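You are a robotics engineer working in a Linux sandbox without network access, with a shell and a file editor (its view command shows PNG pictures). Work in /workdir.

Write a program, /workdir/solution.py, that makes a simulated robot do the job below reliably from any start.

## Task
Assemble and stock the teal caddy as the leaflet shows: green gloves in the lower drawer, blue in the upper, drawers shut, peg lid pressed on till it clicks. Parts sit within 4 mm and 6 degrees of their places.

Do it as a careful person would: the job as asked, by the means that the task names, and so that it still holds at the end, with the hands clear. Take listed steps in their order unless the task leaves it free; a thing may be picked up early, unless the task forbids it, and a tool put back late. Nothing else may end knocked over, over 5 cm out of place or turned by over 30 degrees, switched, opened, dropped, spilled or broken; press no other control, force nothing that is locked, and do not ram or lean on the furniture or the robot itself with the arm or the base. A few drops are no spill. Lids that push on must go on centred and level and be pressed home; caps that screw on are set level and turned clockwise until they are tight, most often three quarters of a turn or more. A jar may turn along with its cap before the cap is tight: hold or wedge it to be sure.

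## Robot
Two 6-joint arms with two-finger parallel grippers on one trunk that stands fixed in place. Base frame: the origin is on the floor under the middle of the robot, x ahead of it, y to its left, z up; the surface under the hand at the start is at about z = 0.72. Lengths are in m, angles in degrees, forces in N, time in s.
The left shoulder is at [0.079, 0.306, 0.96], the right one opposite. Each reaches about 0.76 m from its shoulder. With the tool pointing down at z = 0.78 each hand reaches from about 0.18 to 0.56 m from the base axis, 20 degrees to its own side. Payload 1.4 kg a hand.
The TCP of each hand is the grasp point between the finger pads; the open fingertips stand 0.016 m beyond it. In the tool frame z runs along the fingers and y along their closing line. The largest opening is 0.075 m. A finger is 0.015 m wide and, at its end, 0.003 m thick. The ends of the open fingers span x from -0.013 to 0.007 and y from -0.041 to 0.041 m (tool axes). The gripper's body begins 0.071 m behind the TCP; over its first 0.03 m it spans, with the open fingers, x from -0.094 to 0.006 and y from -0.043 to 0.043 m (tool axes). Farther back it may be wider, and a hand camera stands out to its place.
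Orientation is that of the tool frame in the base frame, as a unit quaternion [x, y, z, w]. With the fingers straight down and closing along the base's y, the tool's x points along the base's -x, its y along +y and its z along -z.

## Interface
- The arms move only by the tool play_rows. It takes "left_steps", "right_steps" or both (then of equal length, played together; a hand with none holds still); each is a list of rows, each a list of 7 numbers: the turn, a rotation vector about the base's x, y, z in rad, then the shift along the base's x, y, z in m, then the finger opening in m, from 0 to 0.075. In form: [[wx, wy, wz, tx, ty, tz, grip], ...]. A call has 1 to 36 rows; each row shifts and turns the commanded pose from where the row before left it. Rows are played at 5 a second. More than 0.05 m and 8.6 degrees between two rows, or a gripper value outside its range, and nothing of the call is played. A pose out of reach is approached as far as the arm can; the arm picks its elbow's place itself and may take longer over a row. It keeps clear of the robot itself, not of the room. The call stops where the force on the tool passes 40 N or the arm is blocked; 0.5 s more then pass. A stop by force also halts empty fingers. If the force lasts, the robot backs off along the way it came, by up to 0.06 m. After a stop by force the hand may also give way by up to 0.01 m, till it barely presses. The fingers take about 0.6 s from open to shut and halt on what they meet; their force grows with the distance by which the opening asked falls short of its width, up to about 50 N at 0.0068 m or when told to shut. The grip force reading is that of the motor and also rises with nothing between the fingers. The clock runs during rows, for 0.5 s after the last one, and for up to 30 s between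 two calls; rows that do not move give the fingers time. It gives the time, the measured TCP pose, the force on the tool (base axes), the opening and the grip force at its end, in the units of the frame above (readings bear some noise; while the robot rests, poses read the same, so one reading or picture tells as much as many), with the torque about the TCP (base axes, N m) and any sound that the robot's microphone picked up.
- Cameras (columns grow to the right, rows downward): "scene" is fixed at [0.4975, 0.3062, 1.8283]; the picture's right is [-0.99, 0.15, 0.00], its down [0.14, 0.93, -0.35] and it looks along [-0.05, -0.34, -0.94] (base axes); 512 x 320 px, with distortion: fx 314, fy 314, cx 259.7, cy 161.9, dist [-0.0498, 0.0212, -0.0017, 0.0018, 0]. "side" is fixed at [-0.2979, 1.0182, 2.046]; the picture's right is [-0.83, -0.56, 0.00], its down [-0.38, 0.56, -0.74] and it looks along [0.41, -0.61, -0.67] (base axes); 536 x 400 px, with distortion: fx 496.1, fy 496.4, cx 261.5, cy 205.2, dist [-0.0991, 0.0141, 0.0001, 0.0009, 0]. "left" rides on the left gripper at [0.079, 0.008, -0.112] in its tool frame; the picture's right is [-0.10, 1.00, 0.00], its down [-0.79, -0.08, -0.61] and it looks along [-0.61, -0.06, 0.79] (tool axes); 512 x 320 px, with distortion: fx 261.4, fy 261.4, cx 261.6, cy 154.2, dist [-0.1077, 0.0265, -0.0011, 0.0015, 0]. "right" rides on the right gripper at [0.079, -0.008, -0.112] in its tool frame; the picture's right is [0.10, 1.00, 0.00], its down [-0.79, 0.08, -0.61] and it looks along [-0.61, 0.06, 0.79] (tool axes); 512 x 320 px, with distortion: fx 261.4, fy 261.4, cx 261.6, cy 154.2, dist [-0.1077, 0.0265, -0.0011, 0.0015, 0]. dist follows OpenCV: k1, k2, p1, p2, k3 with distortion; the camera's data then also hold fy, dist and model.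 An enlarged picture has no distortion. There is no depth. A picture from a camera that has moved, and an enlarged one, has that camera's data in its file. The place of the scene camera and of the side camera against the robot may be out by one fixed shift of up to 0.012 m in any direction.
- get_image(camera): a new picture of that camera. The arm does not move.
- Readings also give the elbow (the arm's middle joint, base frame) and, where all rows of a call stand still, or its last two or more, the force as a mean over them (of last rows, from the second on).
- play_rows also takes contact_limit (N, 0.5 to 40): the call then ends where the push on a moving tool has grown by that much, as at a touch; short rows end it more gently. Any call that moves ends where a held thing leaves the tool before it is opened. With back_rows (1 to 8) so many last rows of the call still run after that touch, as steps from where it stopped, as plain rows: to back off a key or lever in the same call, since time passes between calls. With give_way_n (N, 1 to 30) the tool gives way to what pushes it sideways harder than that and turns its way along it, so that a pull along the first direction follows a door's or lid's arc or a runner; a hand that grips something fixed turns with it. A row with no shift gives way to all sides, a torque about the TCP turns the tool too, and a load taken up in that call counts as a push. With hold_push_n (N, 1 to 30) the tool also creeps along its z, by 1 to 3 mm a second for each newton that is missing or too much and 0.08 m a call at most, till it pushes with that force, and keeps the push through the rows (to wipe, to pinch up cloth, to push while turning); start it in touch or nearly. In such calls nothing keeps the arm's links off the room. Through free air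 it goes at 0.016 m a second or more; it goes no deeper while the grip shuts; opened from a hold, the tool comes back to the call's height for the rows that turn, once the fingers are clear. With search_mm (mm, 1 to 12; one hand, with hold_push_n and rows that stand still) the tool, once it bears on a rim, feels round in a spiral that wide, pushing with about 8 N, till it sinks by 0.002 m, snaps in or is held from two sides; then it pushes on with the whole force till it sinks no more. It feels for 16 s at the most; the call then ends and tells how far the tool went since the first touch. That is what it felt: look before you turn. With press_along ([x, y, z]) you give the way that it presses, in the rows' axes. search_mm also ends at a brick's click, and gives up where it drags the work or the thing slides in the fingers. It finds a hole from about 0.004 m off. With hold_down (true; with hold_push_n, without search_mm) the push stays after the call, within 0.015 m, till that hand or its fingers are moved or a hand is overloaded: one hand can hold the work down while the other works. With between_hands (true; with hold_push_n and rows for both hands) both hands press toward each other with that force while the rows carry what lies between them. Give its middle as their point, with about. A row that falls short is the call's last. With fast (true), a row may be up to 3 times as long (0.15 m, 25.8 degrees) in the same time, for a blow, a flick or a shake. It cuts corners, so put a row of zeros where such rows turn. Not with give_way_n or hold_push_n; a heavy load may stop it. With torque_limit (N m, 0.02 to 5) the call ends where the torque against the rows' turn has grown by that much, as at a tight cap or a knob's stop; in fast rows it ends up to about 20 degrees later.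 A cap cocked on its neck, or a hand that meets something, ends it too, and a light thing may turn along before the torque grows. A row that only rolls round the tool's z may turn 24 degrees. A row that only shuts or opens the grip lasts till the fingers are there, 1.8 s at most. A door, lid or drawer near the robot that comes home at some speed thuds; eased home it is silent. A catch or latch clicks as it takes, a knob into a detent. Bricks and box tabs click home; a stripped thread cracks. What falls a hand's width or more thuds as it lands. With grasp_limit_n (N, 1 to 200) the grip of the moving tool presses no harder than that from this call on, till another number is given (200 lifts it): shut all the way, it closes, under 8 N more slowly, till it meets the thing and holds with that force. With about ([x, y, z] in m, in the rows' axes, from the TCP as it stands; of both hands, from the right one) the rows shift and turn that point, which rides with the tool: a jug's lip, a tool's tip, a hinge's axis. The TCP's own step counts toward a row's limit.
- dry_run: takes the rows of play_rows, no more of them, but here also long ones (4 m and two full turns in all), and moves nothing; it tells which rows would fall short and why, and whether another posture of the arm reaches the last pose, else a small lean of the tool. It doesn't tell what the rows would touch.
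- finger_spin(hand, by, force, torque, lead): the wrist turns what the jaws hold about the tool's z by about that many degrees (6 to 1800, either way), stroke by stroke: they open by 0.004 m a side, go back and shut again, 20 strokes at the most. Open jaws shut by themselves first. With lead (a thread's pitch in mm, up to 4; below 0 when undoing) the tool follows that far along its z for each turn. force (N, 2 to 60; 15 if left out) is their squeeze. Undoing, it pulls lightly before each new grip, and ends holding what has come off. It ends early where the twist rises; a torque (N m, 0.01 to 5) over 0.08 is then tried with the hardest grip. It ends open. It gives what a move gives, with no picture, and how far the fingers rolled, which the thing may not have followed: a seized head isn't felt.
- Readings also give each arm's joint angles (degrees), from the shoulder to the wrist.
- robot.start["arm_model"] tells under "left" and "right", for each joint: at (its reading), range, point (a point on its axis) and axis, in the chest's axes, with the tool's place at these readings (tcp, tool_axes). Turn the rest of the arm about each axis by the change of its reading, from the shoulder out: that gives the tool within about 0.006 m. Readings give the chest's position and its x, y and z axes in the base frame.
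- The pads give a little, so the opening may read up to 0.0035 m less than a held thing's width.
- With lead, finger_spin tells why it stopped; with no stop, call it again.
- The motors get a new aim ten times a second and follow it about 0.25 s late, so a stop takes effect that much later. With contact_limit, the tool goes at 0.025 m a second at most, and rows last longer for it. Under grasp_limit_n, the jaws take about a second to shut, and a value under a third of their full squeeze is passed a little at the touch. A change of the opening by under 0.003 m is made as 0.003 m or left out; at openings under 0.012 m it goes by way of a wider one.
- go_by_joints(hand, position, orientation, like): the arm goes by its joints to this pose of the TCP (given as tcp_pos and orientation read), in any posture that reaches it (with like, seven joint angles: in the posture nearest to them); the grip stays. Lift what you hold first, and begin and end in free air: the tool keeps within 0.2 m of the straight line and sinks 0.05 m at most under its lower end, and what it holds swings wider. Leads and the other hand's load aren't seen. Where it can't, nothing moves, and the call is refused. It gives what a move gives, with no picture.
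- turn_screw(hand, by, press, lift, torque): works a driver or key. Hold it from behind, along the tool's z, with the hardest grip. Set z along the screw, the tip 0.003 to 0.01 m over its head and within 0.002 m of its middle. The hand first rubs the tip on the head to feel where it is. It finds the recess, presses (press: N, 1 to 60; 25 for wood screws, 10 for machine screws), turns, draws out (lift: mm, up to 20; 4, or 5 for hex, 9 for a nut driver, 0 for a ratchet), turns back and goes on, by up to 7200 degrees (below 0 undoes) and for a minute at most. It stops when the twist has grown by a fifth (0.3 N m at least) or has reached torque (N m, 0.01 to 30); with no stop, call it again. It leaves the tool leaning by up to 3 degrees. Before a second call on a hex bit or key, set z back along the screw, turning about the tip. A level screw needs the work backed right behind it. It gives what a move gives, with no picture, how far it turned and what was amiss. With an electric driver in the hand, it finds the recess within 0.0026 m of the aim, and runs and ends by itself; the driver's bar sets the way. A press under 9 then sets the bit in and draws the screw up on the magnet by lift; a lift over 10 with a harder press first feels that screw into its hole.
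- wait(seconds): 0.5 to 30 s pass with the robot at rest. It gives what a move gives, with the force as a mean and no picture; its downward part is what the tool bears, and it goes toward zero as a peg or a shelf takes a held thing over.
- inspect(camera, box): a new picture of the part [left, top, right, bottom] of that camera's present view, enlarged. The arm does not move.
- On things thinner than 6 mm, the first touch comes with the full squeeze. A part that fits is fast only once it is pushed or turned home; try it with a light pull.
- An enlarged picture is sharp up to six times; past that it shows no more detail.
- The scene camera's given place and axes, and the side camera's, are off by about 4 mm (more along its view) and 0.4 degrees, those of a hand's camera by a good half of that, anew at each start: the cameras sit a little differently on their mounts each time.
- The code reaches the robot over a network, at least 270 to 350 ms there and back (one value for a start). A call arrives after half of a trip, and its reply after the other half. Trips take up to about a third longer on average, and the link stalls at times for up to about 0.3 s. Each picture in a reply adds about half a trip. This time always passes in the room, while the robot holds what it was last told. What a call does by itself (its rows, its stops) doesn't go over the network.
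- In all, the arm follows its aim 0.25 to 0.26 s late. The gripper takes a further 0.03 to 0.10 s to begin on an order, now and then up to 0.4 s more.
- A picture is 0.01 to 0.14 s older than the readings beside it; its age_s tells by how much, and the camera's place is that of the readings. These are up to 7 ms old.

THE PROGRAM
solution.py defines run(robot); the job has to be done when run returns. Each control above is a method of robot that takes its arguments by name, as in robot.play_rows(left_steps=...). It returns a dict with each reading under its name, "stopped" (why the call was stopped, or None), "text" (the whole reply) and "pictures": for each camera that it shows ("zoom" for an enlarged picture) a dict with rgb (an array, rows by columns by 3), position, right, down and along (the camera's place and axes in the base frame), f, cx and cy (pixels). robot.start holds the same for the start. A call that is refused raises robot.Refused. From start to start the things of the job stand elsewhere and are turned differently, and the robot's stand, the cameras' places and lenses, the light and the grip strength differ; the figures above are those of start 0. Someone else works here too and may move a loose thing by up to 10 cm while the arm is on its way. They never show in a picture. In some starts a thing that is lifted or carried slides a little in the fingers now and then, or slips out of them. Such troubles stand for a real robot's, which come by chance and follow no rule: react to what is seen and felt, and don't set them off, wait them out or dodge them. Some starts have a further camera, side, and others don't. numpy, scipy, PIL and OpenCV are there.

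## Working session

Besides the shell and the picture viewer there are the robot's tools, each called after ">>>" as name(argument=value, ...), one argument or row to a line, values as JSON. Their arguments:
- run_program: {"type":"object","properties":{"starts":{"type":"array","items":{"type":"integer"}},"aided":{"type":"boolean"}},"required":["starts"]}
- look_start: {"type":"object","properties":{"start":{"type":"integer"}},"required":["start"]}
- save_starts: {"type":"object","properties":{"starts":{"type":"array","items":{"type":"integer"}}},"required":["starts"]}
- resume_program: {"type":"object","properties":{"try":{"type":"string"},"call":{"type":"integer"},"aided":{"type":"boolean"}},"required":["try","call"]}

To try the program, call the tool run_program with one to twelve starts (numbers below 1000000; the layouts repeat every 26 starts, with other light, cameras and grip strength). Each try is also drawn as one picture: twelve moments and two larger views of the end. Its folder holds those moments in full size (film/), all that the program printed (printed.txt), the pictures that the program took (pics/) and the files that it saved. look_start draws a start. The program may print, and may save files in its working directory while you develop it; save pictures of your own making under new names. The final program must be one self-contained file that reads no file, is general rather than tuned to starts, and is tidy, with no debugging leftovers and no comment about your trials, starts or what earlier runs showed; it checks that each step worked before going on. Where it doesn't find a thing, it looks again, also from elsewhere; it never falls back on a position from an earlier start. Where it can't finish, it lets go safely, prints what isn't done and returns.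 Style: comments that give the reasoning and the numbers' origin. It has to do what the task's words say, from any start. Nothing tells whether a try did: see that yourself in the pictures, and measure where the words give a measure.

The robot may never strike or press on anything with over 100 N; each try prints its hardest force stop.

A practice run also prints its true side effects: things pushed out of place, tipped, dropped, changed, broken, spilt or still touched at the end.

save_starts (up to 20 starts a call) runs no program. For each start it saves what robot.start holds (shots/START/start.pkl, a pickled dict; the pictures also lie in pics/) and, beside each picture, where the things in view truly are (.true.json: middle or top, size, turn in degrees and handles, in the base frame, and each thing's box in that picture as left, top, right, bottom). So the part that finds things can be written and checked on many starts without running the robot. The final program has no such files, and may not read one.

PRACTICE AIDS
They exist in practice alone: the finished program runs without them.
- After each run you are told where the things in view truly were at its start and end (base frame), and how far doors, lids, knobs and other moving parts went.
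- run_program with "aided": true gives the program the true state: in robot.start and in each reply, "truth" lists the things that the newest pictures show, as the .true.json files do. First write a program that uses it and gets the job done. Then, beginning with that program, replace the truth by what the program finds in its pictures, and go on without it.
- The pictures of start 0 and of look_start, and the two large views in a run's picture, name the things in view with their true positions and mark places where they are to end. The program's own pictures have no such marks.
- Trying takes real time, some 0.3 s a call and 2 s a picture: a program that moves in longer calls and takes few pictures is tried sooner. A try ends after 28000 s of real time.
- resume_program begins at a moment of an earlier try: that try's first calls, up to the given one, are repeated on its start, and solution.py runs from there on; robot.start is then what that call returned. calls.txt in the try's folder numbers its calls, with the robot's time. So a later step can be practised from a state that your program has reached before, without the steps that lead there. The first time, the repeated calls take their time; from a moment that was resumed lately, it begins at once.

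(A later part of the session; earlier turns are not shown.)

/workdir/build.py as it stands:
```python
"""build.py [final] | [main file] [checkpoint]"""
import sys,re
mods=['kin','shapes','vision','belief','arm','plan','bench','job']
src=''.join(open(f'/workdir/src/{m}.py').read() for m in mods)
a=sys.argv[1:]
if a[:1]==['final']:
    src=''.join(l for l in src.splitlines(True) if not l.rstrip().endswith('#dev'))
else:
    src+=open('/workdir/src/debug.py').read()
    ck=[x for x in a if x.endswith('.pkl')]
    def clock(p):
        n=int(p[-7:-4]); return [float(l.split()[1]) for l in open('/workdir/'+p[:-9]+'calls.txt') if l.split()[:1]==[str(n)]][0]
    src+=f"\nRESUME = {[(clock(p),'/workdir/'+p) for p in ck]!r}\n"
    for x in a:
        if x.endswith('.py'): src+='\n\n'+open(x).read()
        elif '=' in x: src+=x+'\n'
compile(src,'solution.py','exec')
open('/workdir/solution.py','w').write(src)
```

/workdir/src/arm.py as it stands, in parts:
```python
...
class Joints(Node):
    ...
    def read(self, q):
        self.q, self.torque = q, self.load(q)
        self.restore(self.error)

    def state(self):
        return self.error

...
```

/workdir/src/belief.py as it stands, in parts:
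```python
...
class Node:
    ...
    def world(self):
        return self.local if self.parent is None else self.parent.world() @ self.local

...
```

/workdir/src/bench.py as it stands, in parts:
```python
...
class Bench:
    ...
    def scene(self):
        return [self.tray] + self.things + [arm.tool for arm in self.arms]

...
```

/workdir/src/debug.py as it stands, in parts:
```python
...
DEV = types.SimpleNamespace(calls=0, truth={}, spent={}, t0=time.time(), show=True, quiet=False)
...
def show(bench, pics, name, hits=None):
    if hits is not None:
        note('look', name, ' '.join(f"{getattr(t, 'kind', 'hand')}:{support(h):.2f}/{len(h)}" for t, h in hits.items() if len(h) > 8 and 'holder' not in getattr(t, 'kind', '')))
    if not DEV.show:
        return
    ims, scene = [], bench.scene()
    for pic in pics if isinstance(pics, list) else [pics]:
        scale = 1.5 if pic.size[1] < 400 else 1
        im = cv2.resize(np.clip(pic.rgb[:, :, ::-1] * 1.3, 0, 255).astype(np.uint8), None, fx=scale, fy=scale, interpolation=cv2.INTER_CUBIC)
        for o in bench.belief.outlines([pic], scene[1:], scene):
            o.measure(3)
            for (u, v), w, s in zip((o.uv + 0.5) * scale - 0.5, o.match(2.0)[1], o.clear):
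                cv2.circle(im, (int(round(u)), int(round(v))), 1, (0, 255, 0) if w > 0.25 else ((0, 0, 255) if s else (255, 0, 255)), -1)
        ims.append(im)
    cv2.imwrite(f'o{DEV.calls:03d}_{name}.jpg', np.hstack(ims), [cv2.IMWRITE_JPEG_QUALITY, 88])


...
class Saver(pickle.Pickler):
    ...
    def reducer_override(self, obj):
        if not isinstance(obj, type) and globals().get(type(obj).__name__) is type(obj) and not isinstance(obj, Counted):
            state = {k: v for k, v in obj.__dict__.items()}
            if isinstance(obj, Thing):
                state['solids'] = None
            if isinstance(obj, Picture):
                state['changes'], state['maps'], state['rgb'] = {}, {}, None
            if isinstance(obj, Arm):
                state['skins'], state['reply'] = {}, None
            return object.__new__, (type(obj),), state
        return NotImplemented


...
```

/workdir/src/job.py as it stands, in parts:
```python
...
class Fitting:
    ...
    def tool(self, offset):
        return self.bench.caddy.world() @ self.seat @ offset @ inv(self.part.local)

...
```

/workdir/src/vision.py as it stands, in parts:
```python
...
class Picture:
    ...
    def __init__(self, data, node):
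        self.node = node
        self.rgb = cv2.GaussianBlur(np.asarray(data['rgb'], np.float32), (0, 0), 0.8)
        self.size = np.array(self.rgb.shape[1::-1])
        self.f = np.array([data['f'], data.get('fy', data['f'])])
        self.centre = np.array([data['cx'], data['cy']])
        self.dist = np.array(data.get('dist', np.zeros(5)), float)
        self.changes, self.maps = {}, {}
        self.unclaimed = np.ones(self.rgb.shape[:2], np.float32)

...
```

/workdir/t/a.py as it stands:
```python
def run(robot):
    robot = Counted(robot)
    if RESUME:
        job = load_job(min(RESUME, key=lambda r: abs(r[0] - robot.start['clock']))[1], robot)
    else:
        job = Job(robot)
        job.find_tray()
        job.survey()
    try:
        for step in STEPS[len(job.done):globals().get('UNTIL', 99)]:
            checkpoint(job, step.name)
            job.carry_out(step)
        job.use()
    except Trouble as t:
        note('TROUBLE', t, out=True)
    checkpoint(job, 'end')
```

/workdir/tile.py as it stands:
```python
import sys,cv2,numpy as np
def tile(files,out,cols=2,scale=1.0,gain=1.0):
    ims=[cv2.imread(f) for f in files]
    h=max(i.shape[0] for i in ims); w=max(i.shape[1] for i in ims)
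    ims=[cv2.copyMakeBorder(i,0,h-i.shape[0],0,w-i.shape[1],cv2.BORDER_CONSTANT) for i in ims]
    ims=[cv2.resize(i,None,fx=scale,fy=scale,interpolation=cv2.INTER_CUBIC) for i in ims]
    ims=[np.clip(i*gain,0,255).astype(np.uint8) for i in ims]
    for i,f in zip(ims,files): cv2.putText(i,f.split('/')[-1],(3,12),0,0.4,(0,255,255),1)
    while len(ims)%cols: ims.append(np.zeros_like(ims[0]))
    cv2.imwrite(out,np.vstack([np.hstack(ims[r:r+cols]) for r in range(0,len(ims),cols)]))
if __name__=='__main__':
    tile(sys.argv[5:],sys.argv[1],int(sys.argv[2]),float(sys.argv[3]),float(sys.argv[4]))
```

```bash
cd /workdir && cut -c1-200 runs/020_start21/log.txt | sed 's/  */ /g'; ls runs/020_start21/o*.jpg | xargs -n1 basename | tr '\n' ' '
```

```text
[143] checkpoint the lower drawer real 381 s, cpu 1 s {}
[143] plan the lower drawer left 0.24 turn 0.00 last [0. 0. 0.] at [-96. 0. 32.] azimuth 0.00 tilt 10.00
[144] r tcp [ 199.95 -447.26 960.06] lag [-0.45 2.04 -0.05] F [0.6, 0.2, 0.3] op 13.00 
[145] l tcp [472.42 199.66 801.91] lag [-0.26 1.29 0.37] F [-0.8, 0.7, 0.9] op 27.00 
[146] look left hand:0.82/141 drawer:0.75/122 blue:0.12/19 drawer:0.74/73 caddy:0.77/162
[147] l tcp [474.38 198.02 777.38] lag [ 1.27 -0.93 1.26] F [-1.0, 0.5, 0.7] op 27.00 
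[148] look left hand:0.82/142 drawer:0.77/102 blue:0.10/26 green:0.11/11 drawer:0.53/42 caddy:0.71/135
[149] l tcp [472.23 198.53 757.12] lag [-1.06 -0.14 0.95] F [-1.1, 0.0, 1.0] op 27.00 
[150] l tcp [472.12 199.42 756.73] lag [-0.1 0.9 -0.4] F [-0.3, 0.2, 0.8] op 9.40 
[151] l tcp [304.94 65.3 796.37] lag [-0.96 0.64 -2.07] F [-0.7, -0.6, 0.4] op 9.40 
[152] look left hand:0.82/137 tape:0.95/123 drawer:0.78/49 blue:0.72/106 red:0.82/18 lid:0.87/71 caddy:0.81/20 drawer:0.48/28
[152] at [-160.05 -0.05 21. 0.11 5.13 0.21] in hand [ 1.59 -0. -0.42 0. -0.02 -0.02] [(565, 320, 746, -90.0, 0), (395, 59, 777, -90.0, 5)]
[153] l tcp [304.52 65.91 767.2 ] lag [ 0.29 -0.2 -0.12] F [1.6, -1.6, -0.3] op 9.40 
[154] look left hand:0.76/137 tape:0.97/134 drawer:0.83/37 blue:0.69/101 red:0.75/12 lid:0.82/80 caddy:0.78/22 drawer:0.63/28
[154] at [-156.61 0.98 -0.52 0.06 2.52 0.42] in hand [ 1.29 -0.06 -0.83 -0.05 0.35 -0.03] [(565, 320, 746, -90.0, 0), (398, 60, 752, -90.0, 2)]
[155] l tcp [310.55 64.89 767.16] lag [ 0.76 -1.77 0.16] F [0.1, 0.5, -1.2] op 9.40 
[156] look left hand:0.78/136 tape:0.95/140 drawer:0.83/39 blue:0.65/96 red:0.75/12 lid:0.80/79 caddy:0.83/22 drawer:0.62/28
[156] at [-151.18 -3.83 0.74 -0.05 2.17 -0.23] in hand [ 1.25 -0.09 -0.76 -0.08 0.33 -0.04] [(565, 320, 746, -90.0, 0), (403, 57, 753, -90.0, 2)]
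[157] l tcp [308.48 68.85 765.06] lag [-1.39 1.59 -1.95] F [0.9, -0.6, -0.1] op 9.40 
[158] look left hand:0.76/135 tape:0.95/139 drawer:0.84/35 blue:0.66/99 red:0.71/10 lid:0.86/78 caddy:0.81/22 drawer:0.62/28
[158] at [-152.84 1.68 -2.37 0.23 2.49 -0.46] in hand [ 1.04 -0.12 -0.67 -0.11 0.36 -0.05] [(565, 320, 746, -90.0, 0), (401, 62, 750, -90.0, 2)]
[159] l tcp [310.12 64.62 768.53] lag [ 0.56 -1.46 1.76] F [-2.2, 1.8, 0.3] op 9.40 
[160] look left hand:0.83/135 tape:0.95/141 drawer:0.83/39 blue:0.66/98 red:0.75/12 lid:0.81/79 caddy:0.77/22 drawer:0.62/28
[160] at [-149.45 -0.23 2.97 -0.29 1.95 0.08] in hand [ 1.03 -0.15 -0.69 -0.09 0.34 -0.08] [(565, 320, 746, -90.0, 0), (404, 60, 755, -90.0, 2)]
[161] l tcp [308.69 67.35 766.51] lag [-0.44 1.09 -0.34] F [0.8, -0.3, -0.8] op 9.40 
[162] look left hand:0.78/135 tape:0.95/138 drawer:0.83/37 blue:0.66/98 red:0.71/10 lid:0.81/78 caddy:0.82/23 drawer:0.61/28
[162] at [-151.08 2.31 0.86 -0.05 2.1 0.07] in hand [ 0.96 -0.16 -0.78 -0.11 0.47 -0.08] [(565, 320, 746, -90.0, 0), (402, 62, 753, -90.0, 2)]
[163] l tcp [322. 65.59 767.87] lag [ 0.16 -0.08 1.2 ] F [-1.0, 0.8, -1.3] op 9.40 
[164] look left hand:0.83/135 tape:0.95/140 drawer:0.83/40 blue:0.65/94 lid:0.83/75 caddy:0.85/27 drawer:0.62/28
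[164] at [-138.58 -1.37 3.45 -0.2 1.57 -0.23] in hand [ 1.1 -0.18 -0.6 -0.12 0.33 -0.1 ] [(565, 320, 746, -90.0, 0), (414, 59, 754, -90.0, 2)]
[165] l tcp [354.48 67.21 760.63] lag [0.86 1.53 0.2 ] F [-2.8, 1.5, -0.2] op 9.40 
[166] look left hand:0.81/135 tape:0.94/168 drawer:0.84/36 blue:0.54/78 lid:0.91/55 caddy:0.87/50 drawer:0.62/28
[166] at [-104.1 1.15 1.98 -0.03 -0.34 -0.05] in hand [ 1.15 -0.21 -0.54 -0.14 0.29 -0.12] [(565, 320, 746, -90.0, 0), (448, 61, 750, -90.0, 0)]
[167] l tcp [403.23 66.76 760.48] lag [-0.23 0.78 0.05] F [-0.8, 1.4, -0.9] op 9.40 
[168] look left hand:0.81/135 tape:0.95/124 long:0.65/11 drawer:0.79/28 blue:0.39/37 short:0.76/13 lid:0.89/36 caddy:0.80/112 drawer:0.60/29
[168] at [-56.17 1.13 2.07 0.01 -0.37 0.16] in hand [ 1.12 -0.23 -0.59 -0.16 0.35 -0.13] [(565, 320, 746, -90.0, 0), (497, 61, 750, -89.0, 0)]
[169] l tcp [449.48 67.23 760.94] lag [0.11 1.09 0.6 ] F [-1.7, 1.7, 0.0] op 9.40 
[170] look left hand:0.77/135 long:0.70/29 drawer:0.68/22 short:0.86/24 short:0.84/21 lid:0.73/15 caddy:0.85/176 drawer:0.59/39
[170] at [-9.33 1.71 3.19 -0.16 -0.59 0.22] in hand [ 2.14 -0.22 -1.08 -0.16 0.13 -0.14] [(565, 320, 746, -90.0, 0), (543, 62, 751, -89.0, 0)]
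[171] l tcp [459.71 66.19 761.66] lag [-0.73 0.37 0.68] F [-6.0, 2.6, 0.8] op 9.40 
[172] look left hand:0.77/138 long:0.86/32 drawer:0.62/20 short:0.86/25 short:0.86/24 lid:0.66/10 caddy:0.80/228 drawer:0.69/51
[172] at [ 2.16 1.18 1.65 0.04 -0.44 0.27] in hand [ 3.81 -0.24 -2.49 -0.16 -0.08 -0.14] [(565, 320, 746, -90.0, 0), (553, 61, 751, -89.0, 0)]
[173] l tcp [460.08 65.75 762.07] lag [-0.23 -0.03 1.08] F [-1.3, 0.8, 0.0] op 16.20 
[174] l tcp [446.19 65.75 787.55] lag [ 0.85 -0.06 0.46] F [1.7, -0.9, -0.2] op 16.20 
[175] look left hand:0.83/142 long:0.85/38 drawer:0.75/32 blue:0.26/12 short:0.84/21 short:0.81/21 drawer:0.56/45 lid:0.71/26 caddy:0.78/232
[175] done the lower drawer [ 1.12 0.1 0.89 -0.11 -0.5 0.03]
[175] checkpoint the green gloves real 460 s, cpu 9 s {'play_rows': array([ 18. , 57.85, 141. ]), 'get_image': array([14. , 14.13, 0. ])}
[175] plan the green gloves left -0.49 turn 0.00 last [ 0. 0. 52.] at [-25. 0. 22.] azimuth 0.00 tilt 25.00
[176] l tcp [349.28 332.02 791.74] lag [1.27 1.84 0.59] F [0.2, -0.9, 0.0] op 73.40 
[177] look left hand:0.79/130 tape:0.90/93 drawer:0.65/71 blue:0.65/127 green:0.69/117 drawer:0.89/64 caddy:0.87/107
[178] l tcp [348.18 330.39 766.45] lag [ 0.23 -0.34 0.56] F [0.0, 0.2, 0.7] op 73.40 
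[179] look left hand:0.80/130 tape:0.88/72 drawer:0.81/47 blue:0.62/119 green:0.61/118 drawer:0.84/59 caddy:0.87/95
[180] l tcp [348.31 329.98 745.49] lag [ 0.4 -0.2 -0.41] F [-1.5, 0.2, 1.5] op 73.40 
[181] l tcp [346.5 329.66 744.71] lag [-1.8 -0.3 -0.8] F [-0.2, -0.3, 0.2] op 54.70 
[182] l tcp [526.98 65.07 821.42] lag [-3.45 -0.32 0.31] F [1.1, 0.2, -0.2] op 54.70 
[183] look left hand:0.74/118 long:0.90/42 drawer:0.73/34 short:0.76/17 short:0.83/33 short:0.89/34 drawer:0.23/36 caddy:0.77/279 green:0.58/139
[183] at [-0.46 -0.13 67.88 0.07 1.15 -0.04] in hand [ 4.92 -0.01 -1.17 0.01 0.9 0.01] [(561, 60, 810, -90.0, 1)]
[184] l tcp [525.84 65.73 807.72] lag [-0.59 0.14 -2.1 ] F [1.2, -1.6, 0.3] op 54.70 
[185] look left hand:0.78/115 long:0.90/40 drawer:0.62/19 short:0.84/28 short:0.89/32 drawer:0.24/52 caddy:0.75/267 green:0.67/138
[185] at [ 0.95 0.89 53.37 -0.01 0.34 0.23] in hand [ 7.44 -0.08 -2.31 -0. 0.84 -0.01] [(559, 61, 797, -90.0, 0)]
[186] l tcp [525.21 66.17 805.97] lag [1.16 0.83 1.56] F [1.8, -0.8, 0.1] op 54.70 
[187] look left hand:0.75/115 long:0.90/40 drawer:0.61/20 short:0.84/28 short:0.86/33 drawer:0.26/57 caddy:0.74/273 green:0.67/137
[187] at [ 2.51 0.92 51.09 0.1 -0.1 -0.1 ] in hand [ 9.34 -0.11 -3.33 -0.01 0.46 -0.04] [(559, 61, 795, -90.0, 0)]
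[188] l tcp [525.61 64.76 805.08] lag [ 1.56 -0.57 0.66] F [0.5, -0.7, 0.5] op 61.60 
[189] l tcp [527.42 64.53 840.03] lag [ 1.77 -0.19 -0.09] F [-1.6, 1.4, 0.0] op 61.60 
[190] look left hand:0.80/129 long:0.85/46 drawer:0.77/48 green:0.79/90 short:0.76/17 short:0.87/37 short:0.88/38 drawer:0.41/37 lid:0.58/9 caddy:0.72/326
[190] done the green gloves [-2.43 -0.73 -1.71 0.25 -1.68 -0.67]
[190] checkpoint the upper drawer real 503 s, cpu 12 s {'play_rows': array([ 27. , 89.48, 210. ]), 'get_image': array([20. , 21.35, 0. ])}
[190] plan the upper drawer left 0.28 turn 0.00 last [0. 0. 0.] at [-96. 0. 32.] azimuth 0.00 tilt 10.00
[191] l tcp [474.7 327.79 800.85] lag [ 1.63 1.51 -0.61] F [0.3, -0.7, -0.2] op 28.40 
[192] look left hand:0.79/141 drawer:0.69/74 blue:0.15/27 caddy:0.90/69
[193] l tcp [473.78 326.17 778.27] lag [0.9 0.33 2.18] F [1.3, -0.6, 0.5] op 28.40 
[194] look left hand:0.82/141 drawer:0.53/41 blue:0.19/34 caddy:0.92/57
[195] l tcp [473.32 324.68 758.2 ] lag [ 0.27 -0.48 2.11] F [-1.4, 0.0, 2.9] op 28.40 
[196] l tcp [473.02 325.08 757.81] lag [-0.01 -0.12 1.74] F [-1.6, 0.1, 1.7] op 28.40 
[197] l tcp [473.12 324.29 757.82] lag [ 0.1 -0.8 -0. ] F [-1.8, 0.6, 1.9] op 9.00 
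[198] l tcp [304.45 63.76 850.4 ] lag [-2.33 -0.48 -1.83] F [1.4, -0.1, 0.3] op 9.00 
[199] look left hand:0.85/141 tape:0.95/107 blue:0.81/98 brown:0.70/13 red:0.87/33 lid:0.88/70 caddy:0.71/47 drawer:0.48/33
[199] at [-160.92 -0.55 23.89 0.4 5.25 -0.18] in hand [ 0.3 0.06 -1.06 -0.04 -0.44 0.04] [(395, 59, 829, -90.0, 6), (553, 61, 750, -89.0, 0)]
[200] l tcp [305.59 65.35 820.37] lag [ 0.35 0.81 -0.91] F [-0.1, 0.6, -0.5] op 9.00 
[201] look left hand:0.85/141 tape:0.94/118 blue:0.76/107 red:0.82/23 lid:0.84/69 caddy:0.80/43 drawer:0.52/33
[201] at [-155.9 1.82 2.3 0.12 2.23 -0.12] in hand [ 0.23 0.09 -1.33 -0.06 -0.24 0.07] [(398, 61, 803, -89.0, 3), (553, 61, 750, -89.0, 0)]
[202] l tcp [309.57 65.04 821.23] lag [-0.83 1.1 -0.02] F [0.2, -1.2, 0.4] op 9.00 
[203] look left hand:0.85/141 tape:0.95/120 blue:0.77/109 red:0.81/22 lid:0.82/69 caddy:0.78/46 drawer:0.51/33
[203] at [-152.97 -0.85 3.99 0.03 2.04 -0.2 ] in hand [ 0.28 0.12 -1.4 -0.07 -0.22 0.09] [(401, 58, 805, -90.0, 2), (553, 61, 750, -89.0, 0)]
[204] l tcp [323.53 64.25 821.81] lag [-0.04 -0.16 0.58] F [-1.2, 0.8, -1.0] op 9.00 
[205] look left hand:0.85/141 tape:0.96/114 blue:0.76/111 short:0.69/9 red:0.82/18 lid:0.84/77 caddy:0.77/53 drawer:0.52/33
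[205] at [-138.08 -0.11 4.41 -0.15 2.08 0.04] in hand [ 0.21 0.13 -1.47 -0.07 -0.12 0.1 ] [(415, 59, 805, -89.0, 2), (553, 61, 750, -89.0, 0)]
[206] l tcp [355.76 65.46 812.88] lag [0.71 0.7 0.99] F [-1.2, -0.2, -0.9] op 9.00 
[207] look left hand:0.86/140 tape:0.95/153 blue:0.72/108 short:0.76/13 lid:0.86/73 caddy:0.81/82 drawer:0.54/35
[207] at [-104.68 1.47 2.44 -0.1 -0.24 0.34] in hand [ 0.18 0.14 -1.65 -0.07 -0. 0.11] [(448, 60, 800, -89.0, 0), (553, 61, 750, -89.0, 0)]
[208] l tcp [405.62 65.12 812.36] lag [ 0.02 -0.23 0.67] F [-3.7, 3.1, -0.9] op 9.00 
[209] look left hand:0.85/140 tape:0.85/24 long:0.75/30 blue:0.62/57 short:0.82/18 short:0.79/15 lid:0.86/52 caddy:0.78/111 drawer:0.55/40
[209] at [-55.04 1.77 2.31 -0.08 -0.19 0.58] in hand [ 0.31 0.18 -1.89 -0.07 0.07 0.13] [(498, 61, 800, -89.0, 0), (553, 61, 750, -89.0, 0)]
[210] l tcp [450.77 65.14 812.86] lag [-0.11 -0.69 1.32] F [-1.7, 1.4, -0.8] op 9.00 
[211] look left hand:0.82/139 long:0.89/41 blue:0.23/12 short:0.71/10 short:0.81/22 short:0.82/22 drawer:0.68/39 lid:0.79/37 caddy:0.86/228 drawer:0.63/51
[211] at [-9.89 0.09 2.44 -0.01 -0.23 0.28] in hand [ 1.2 0.19 -1.98 -0.06 -0.23 0.15] [(543, 60, 800, -89.0, 0), (553, 61, 750, -89.0, 0)]
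[212] l tcp [462. 65.41 812.95] lag [ 0.03 -0.64 0.9 ] F [-0.9, 1.2, -0.8] op 9.00 
[213] look left hand:0.84/141 long:0.86/45 short:0.69/12 short:0.86/25 short:0.85/23 drawer:0.57/71 lid:0.76/33 caddy:0.83/264 drawer:0.57/64
[213] at [2.28 0.38 0.95 0.07 0.01 0.28] in hand [ 1.83 0.25 -3.15 -0.05 0.03 0.17] [(554, 60, 800, -89.0, 0), (553, 61, 750, -89.0, 0)]
[214] l tcp [463.05 64.76 813.85] lag [ 0.93 -1.24 1.8 ] F [-1.4, 0.3, -0.5] op 15.80 
[215] l tcp [449.62 65.16 838.82] lag [ 1.43 0.25 -0.04] F [4.2, -2.6, -0.1] op 15.80 
[216] look left hand:0.83/140 long:0.88/42 drawer:0.59/70 blue:0.72/12 short:0.69/12 short:0.85/22 short:0.78/20 drawer:0.56/69 lid:0.68/45 caddy:0.78/235
[216] done the upper drawer [ 1.68 -0.23 1.24 0.18 -0.17 -0.05]
[216] checkpoint the blue gloves real 573 s, cpu 19 s {'play_rows': array([ 42. , 141.29, 326. ]), 'get_image': array([31. , 33.52, 0. ])}
[216] plan the blue gloves left 1.08 turn 0.00 last [0. 0. 4.] at [-45. 0. 22.] azimuth 0.00 tilt 20.00
[217] l tcp [329.17 235.33 792.62] lag [ 1.93 -0.55 1.9 ] F [0.1, -0.9, -0.6] op 73.10 
[218] look left hand:0.81/125 tape:0.94/131 long:0.79/19 drawer:0.72/16 blue:0.70/104 drawer:0.73/18 caddy:0.92/118
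[219] l tcp [327.05 236.08 765.78] lag [-0.75 0.3 -0.07] F [0.2, -0.1, 0.0] op 73.10 
[220] look left hand:0.80/125 tape:0.89/132 long:0.80/19 drawer:0.78/19 blue:0.66/105 drawer:0.62/15 caddy:0.94/103
[221] l tcp [326.85 233.89 746.16] lag [-1.12 -1.2 0.27] F [-0.3, 0.9, 1.7] op 73.10 
[222] l tcp [326.04 234.68 744.18] lag [-0.8 0.8 -2. ] F [-0.1, -0.1, -0.7] op 54.70 
[223] l tcp [510.94 65.87 824.86] lag [ 0.44 0.4 -2.79] F [0.4, 0.7, 0.8] op 54.70 
[224] look left hand:0.67/111 long:0.88/43 drawer:0.55/162 short:0.74/15 short:0.89/34 short:0.89/34 drawer:0.37/65 lid:0.73/16 caddy:0.83/279 blue:0.69/91
[224] at [ 3.91 0.7 23.69 -0.07 -0.26 -0.32] in hand [ 5.11 -0.03 0.32 -0. -0.52 0. ] [(566, 61, 814, -90.0, 1)]
[225] l tcp [506.14 66.23 808.22] lag [-1.17 1. -3.01] F [1.5, -1.1, -0.6] op 54.70 
[226] look left hand:0.62/101 long:0.85/41 drawer:0.49/143 short:0.77/14 short:0.86/34 short:0.88/30 drawer:0.50/91 lid:0.66/12 caddy:0.86/286 blue:0.74/63
[226] at [-1.46 1.7 5.13 0.38 1.5 0.08] in hand [ 5.35 -0.13 -0.71 -0.02 1.04 -0.07] [(561, 62, 797, -90.0, 1)]
[227] l tcp [505.84 64.7 809.74] lag [-0.78 -0.26 -1.17] F [1.0, -1.7, -1.0] op 54.70 
[228] look left hand:0.64/104 long:0.87/41 drawer:0.50/141 short:0.79/15 short:0.85/33 short:0.88/30 drawer:0.51/93 lid:0.49/13 caddy:0.86/291 blue:0.74/63
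[228] at [-1.32 0. 7.39 0.24 0.56 -0.06] in hand [ 5.7 -0.19 -0.92 -0.02 1.1 -0.1 ] [(560, 60, 799, -90.0, 0)]
[229] l tcp [505.81 64.19 805.32] lag [-0.33 -0.98 1.2 ] F [-5.1, 1.5, -0.1] op 54.70 
[230] look left hand:0.60/98 long:0.88/38 drawer:0.48/142 short:0.75/12 short:0.87/34 short:0.88/30 drawer:0.54/97 lid:0.70/10 caddy:0.85/292 blue:0.75/63
[230] at [-0.4 -0.44 4.24 -0.25 -0.06 0.21] in hand [ 5.9 -0.22 -1. -0.02 1.08 -0.13] [(561, 60, 796, -90.0, 1)]
[231] l tcp [506.49 65.26 806.22] lag [0.37 0.02 1.8 ] F [-0.1, 0.7, -0.2] op 61.60 
[232] l tcp [508.65 64.77 843.84] lag [ 2.16 -0.47 2.7 ] F [1.9, -1.5, -0.9] op 61.60 
[233] look left hand:0.79/124 long:0.83/44 drawer:0.52/153 blue:0.88/59 short:0.72/14 short:0.89/32 short:0.88/30 drawer:0.25/45 lid:0.69/22 caddy:0.81/291
[233] done the blue gloves [ 0.28 -0.16 0.12 0.09 -1.01 0.05]
[233] checkpoint the peg lid real 610 s, cpu 22 s {'play_rows': array([ 52. , 169.24, 396. ]), 'get_image': array([38. , 39.94, 0. ])}
[233] plan the peg lid right 1.30 turn 0.00 last [0. 0. 0.] at [ 0. 0. 33.] azimuth 60.00 tilt 50.00
[234] l tcp [199.14 449.49 961.47] lag [-0.64 -0.62 1.46] F [0.5, 0.0, 0.9] op 61.60 
[235] r tcp [ 570.98 -304.21 803.48] lag [4.54 0.49 1.95] F [-2.1, 1.8, 1.0] op 40.00 
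[236] look right hand:0.81/177 tape:0.86/98 long:0.71/10 short:0.76/16 lid:0.77/174 caddy:0.92/96
[237] r tcp [ 565.3 -307.12 776.09] lag [-1.15 -1.81 -0.54] F [-0.6, 0.3, 0.5] op 40.00 
[238] look right hand:0.80/177 tape:0.94/61 long:0.69/9 short:0.80/16 red:0.70/28 lid:0.68/231 caddy:0.93/69
[239] r tcp [ 567.67 -306.32 757.19] lag [ 1.05 -0.82 0.46] F [-2.6, 0.9, 1.4] op 40.00 
[240] r tcp [ 567.97 -305.64 758.18] lag [0.3 0.7 1. ] F [-1.3, 0.8, 0.6] op 21.20 
[241] r tcp [586.08 -23.08 883.89] lag [ 29.4 -90.12 -4.24] F [6.6, 2.0, 0.1] op 21.20 
[242] r tcp [553.72 64.1 879.57] lag [-4.3 -1.22 -6.84] F [0.3, 0.2, 0.6] op 21.20 
[243] look right hand:0.75/163 caddy:0.51/51 lid:0.65/279
[243] at [-4.99 -1.09 21.65 0.04 0.64 -0.03] in hand [ 0.6 1.3 -1.73 0.87 -0.27 0.03] [(561, 60, 868, -90.0, 1)]
[244] r tcp [557.03 62.61 867.27] lag [-0.37 -2.38 -1.5 ] F [1.9, 1.4, -0.7] op 21.20 
[245] look right hand:0.74/163 caddy:0.51/88 lid:0.67/273
[245] at [-2.39 -1.3 8.55 -0.64 0.61 0.13] in hand [ 0.8 1.73 -1.56 0.6 -0.07 0.07] [(563, 59, 855, -90.0, 1)]
[246] r tcp [556.91 63.26 864.29] lag [-0.43 -0.39 -4.36] F [1.7, 1.3, -1.5] op 21.20 
[247] look right hand:0.74/164 caddy:0.32/101 lid:0.71/283
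[247] TROUBLE the caddy is not where it was
[247] checkpoint end real 654 s, cpu 27 s {'play_rows': array([ 61. , 202.46, 514. ]), 'get_image': array([43. , 45.4, 0. ])}
o146_left.jpg o148_left.jpg o152_left.jpg o154_left.jpg o156_left.jpg o158_left.jpg o160_left.jpg o162_left.jpg o164_left.jpg o166_left.jpg o168_left.jpg o170_left.jpg o172_left.jpg o175_left.jpg o177_left.jpg o179_left.jpg o183_left.jpg o185_left.jpg o187_left.jpg o190_left.jpg o192_left.jpg o194_left.jpg o199_left.jpg o201_left.jpg o203_left.jpg o205_left.jpg o207_left.jpg o209_left.jpg o211_left.jpg o213_left.jpg o216_left.jpg o218_left.jpg o220_left.jpg o224_left.jpg o226_left.jpg o228_left.jpg o230_left.jpg o233_left.jpg o236_right.jpg o238_right.jpg o243_right.jpg o245_right.jpg o247_right.jpg 
```

```bash
cd /workdir && R=runs/020_start21 && python3 tile.py v/a.png 2 1 1 $R/o160_left.jpg $R/o187_left.jpg $R/o233_left.jpg $R/o238_right.jpg $R/o243_right.jpg $R/o247_right.jpg
```

```text
(no output)
```

View /workdir/v/a.png

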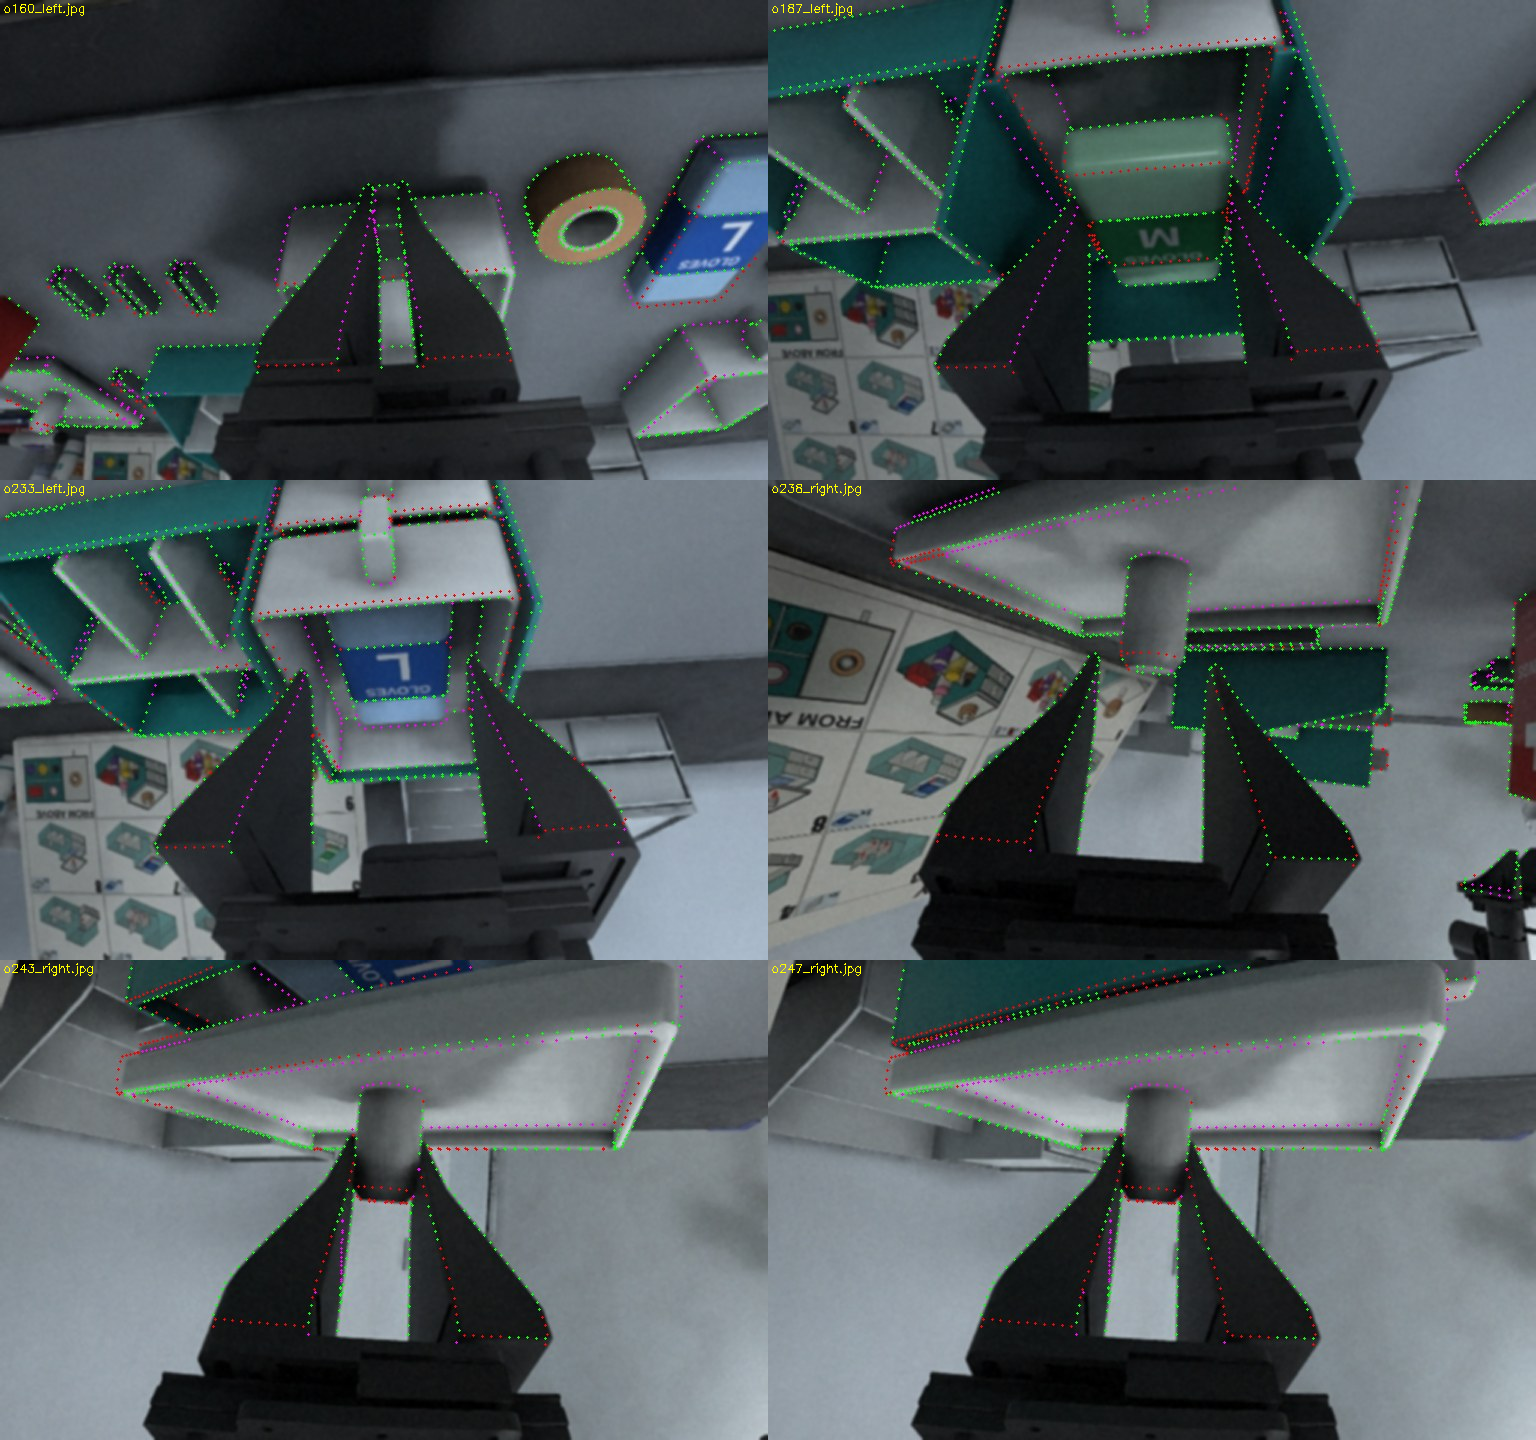

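```bash
cd /workdir && ls runs/020_start21/pics | grep png | tr '\n' ' ' | cut -c1-1500; cat tile.py
```

```text
171_left.png 174_left.png 176_left.png 181_left.png 183_left.png 185_left.png 187_left.png 190_left.png 192_left.png 194_left.png 196_left.png 198_left.png 201_left.png 203_left.png 206_left.png 208_left.png 210_left.png 215_left.png 217_left.png 219_left.png 223_left.png 225_left.png 227_left.png 233_left.png 235_left.png 237_left.png 239_left.png 241_left.png 243_left.png 246_left.png 248_left.png 251_left.png 253_left.png 255_left.png 260_left.png 262_left.png 264_left.png 266_left.png 269_left.png 273_right.png 275_right.png 280_right.png 282_right.png 284_right.png 
import sys,cv2,numpy as np
def tile(files,out,cols=2,scale=1.0,gain=1.0):
    ims=[cv2.imread(f) for f in files]
    h=max(i.shape[0] for i in ims); w=max(i.shape[1] for i in ims)
    ims=[cv2.copyMakeBorder(i,0,h-i.shape[0],0,w-i.shape[1],cv2.BORDER_CONSTANT) for i in ims]
    ims=[cv2.resize(i,None,fx=scale,fy=scale,interpolation=cv2.INTER_CUBIC) for i in ims]
    ims=[np.clip(i*gain,0,255).astype(np.uint8) for i in ims]
    for i,f in zip(ims,files): cv2.putText(i,f.split('/')[-1],(3,12),0,0.4,(0,255,255),1)
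    while len(ims)%cols: ims.append(np.zeros_like(ims[0]))
    cv2.imwrite(out,np.vstack([np.hstack(ims[r:r+cols]) for r in range(0,len(ims),cols)]))
if __name__=='__main__':
    tile(sys.argv[5:],sys.argv[1],int(sys.argv[2]),float(sys.argv[3]),float(sys.argv[4]))
```

```bash
cd /workdir && R=runs/020_start21/pics && python3 - <<'EOF'
import cv2,numpy as np
R='/workdir/runs/020_start21/pics/'
ims=[cv2.resize(np.clip(cv2.imread(R+f)[:220,60:460]*1.3,0,255).astype(np.uint8),None,fx=2,fy=2,interpolation=cv2.INTER_CUBIC) for f in ['208_left.png','210_left.png','251_left.png','215_left.png']]
cv2.imwrite('/workdir/v/a.png',np.vstack([np.hstack(ims[:2]),np.hstack(ims[2:])]))
EOF
```

```text
(no output)
```

View /workdir/v/a.png

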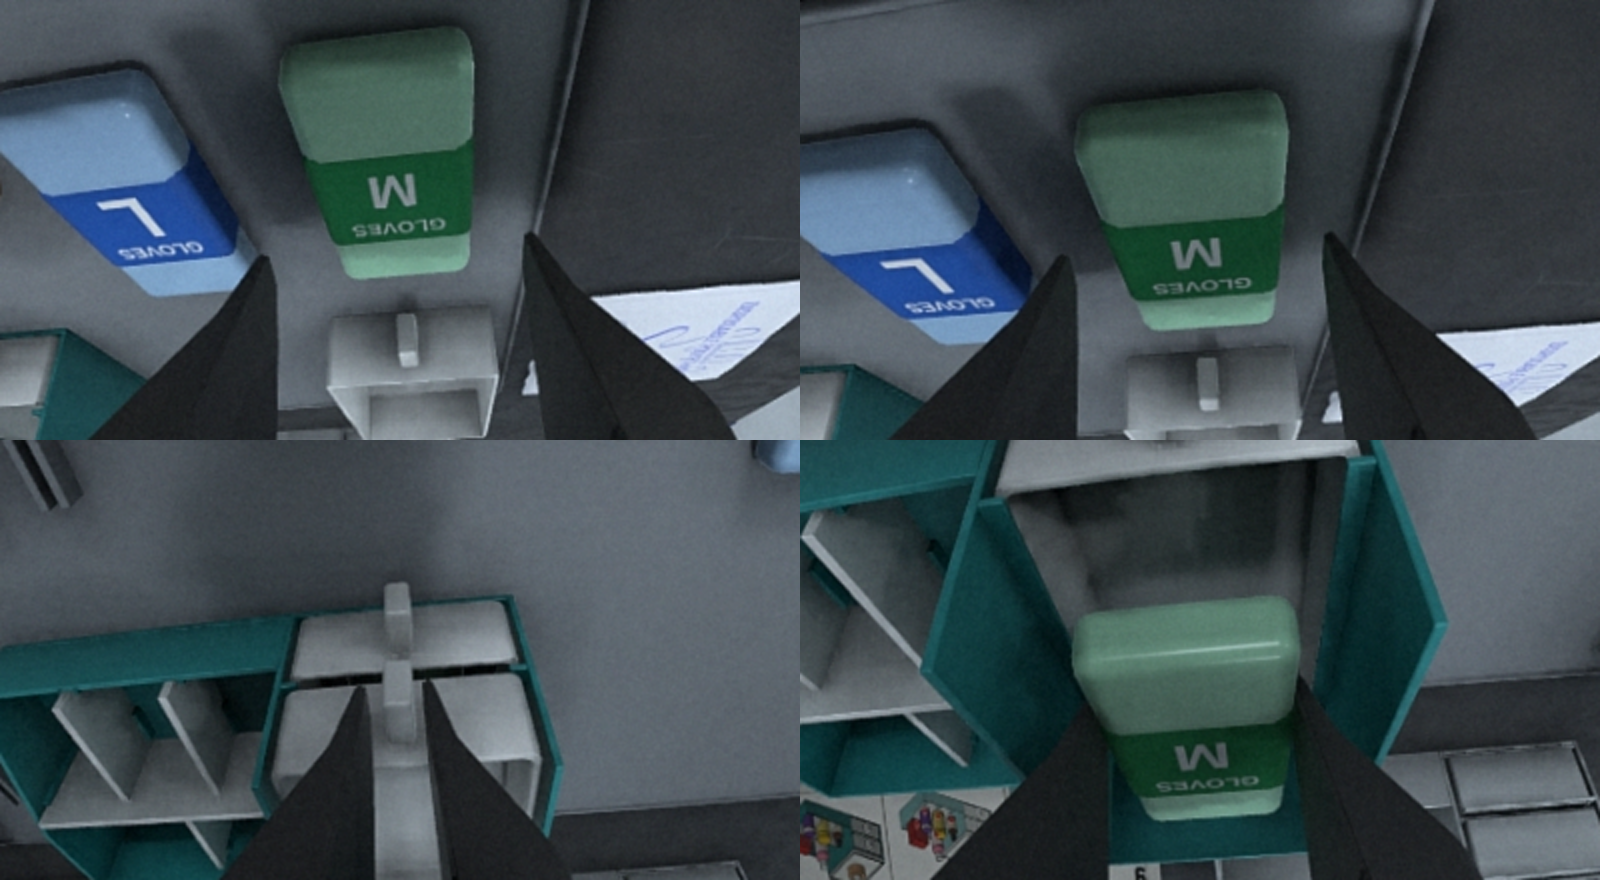

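```bash
cd /workdir && python3 - <<'EOF'
def sub(f,a,b):
    s=open(f).read(); assert s.count(a)==1,(f,a,s.count(a)); open(f,'w').write(s.replace(a,b))
sub('src/debug.py','''    ims, scene = [], bench.scene()
''','''    ims, scene = [], bench.scene()
    with open('looks.pkl', 'ab') as f:
        pickle.dump(dict(call=DEV.calls, name=name, truth=DEV.truth, things=[(t.kind, t.world(), t.parent is not None and t.parent is not bench.caddy) for t in scene[:-2]],
                         hands=[(a.tool.world(), a.opening) for a in bench.arms],
                         pics=[dict(p.raw, pose=p.node.world(), rgb=cv2.imencode('.jpg', p.raw['rgb'], [cv2.IMWRITE_JPEG_QUALITY, 96])[1])
                               for p in (pics if isinstance(pics, list) else [pics])]), f)
''')
sub('src/vision.py','''        self.node = node
''','''        self.node = node
        self.raw = data  #dev
''')
sub('src/debug.py',"state['changes'], state['maps'], state['rgb'] = {}, {}, None","state['changes'], state['maps'], state['rgb'], state['raw'] = {}, {}, None, None")
EOF
python3 build.py t/a.py runs/018_start21/ck143.pkl && time python3 replay.py runs/020_start21 && cp /tmp/rp/looks.pkl runs/020_start21/ && ls -la /tmp/rp/looks.pkl
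```

```text
[175] done the lower drawer [ 1.12  0.1   0.89 -0.11 -0.5   0.03]
[190] done the green gloves [-2.43 -0.73 -1.71  0.25 -1.68 -0.67]
[216] done the upper drawer [ 1.68 -0.23  1.24  0.18 -0.17 -0.05]
[233] done the blue gloves [ 0.28 -0.16  0.12  0.09 -1.01  0.05]
[247] TROUBLE the caddy is not where it was
-rw-r--r-- 1 agent agent 2213236 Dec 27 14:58 /tmp/rp/looks.pkl
real	0m24.157s
user	0m42.934s
sys	0m0.176s
```

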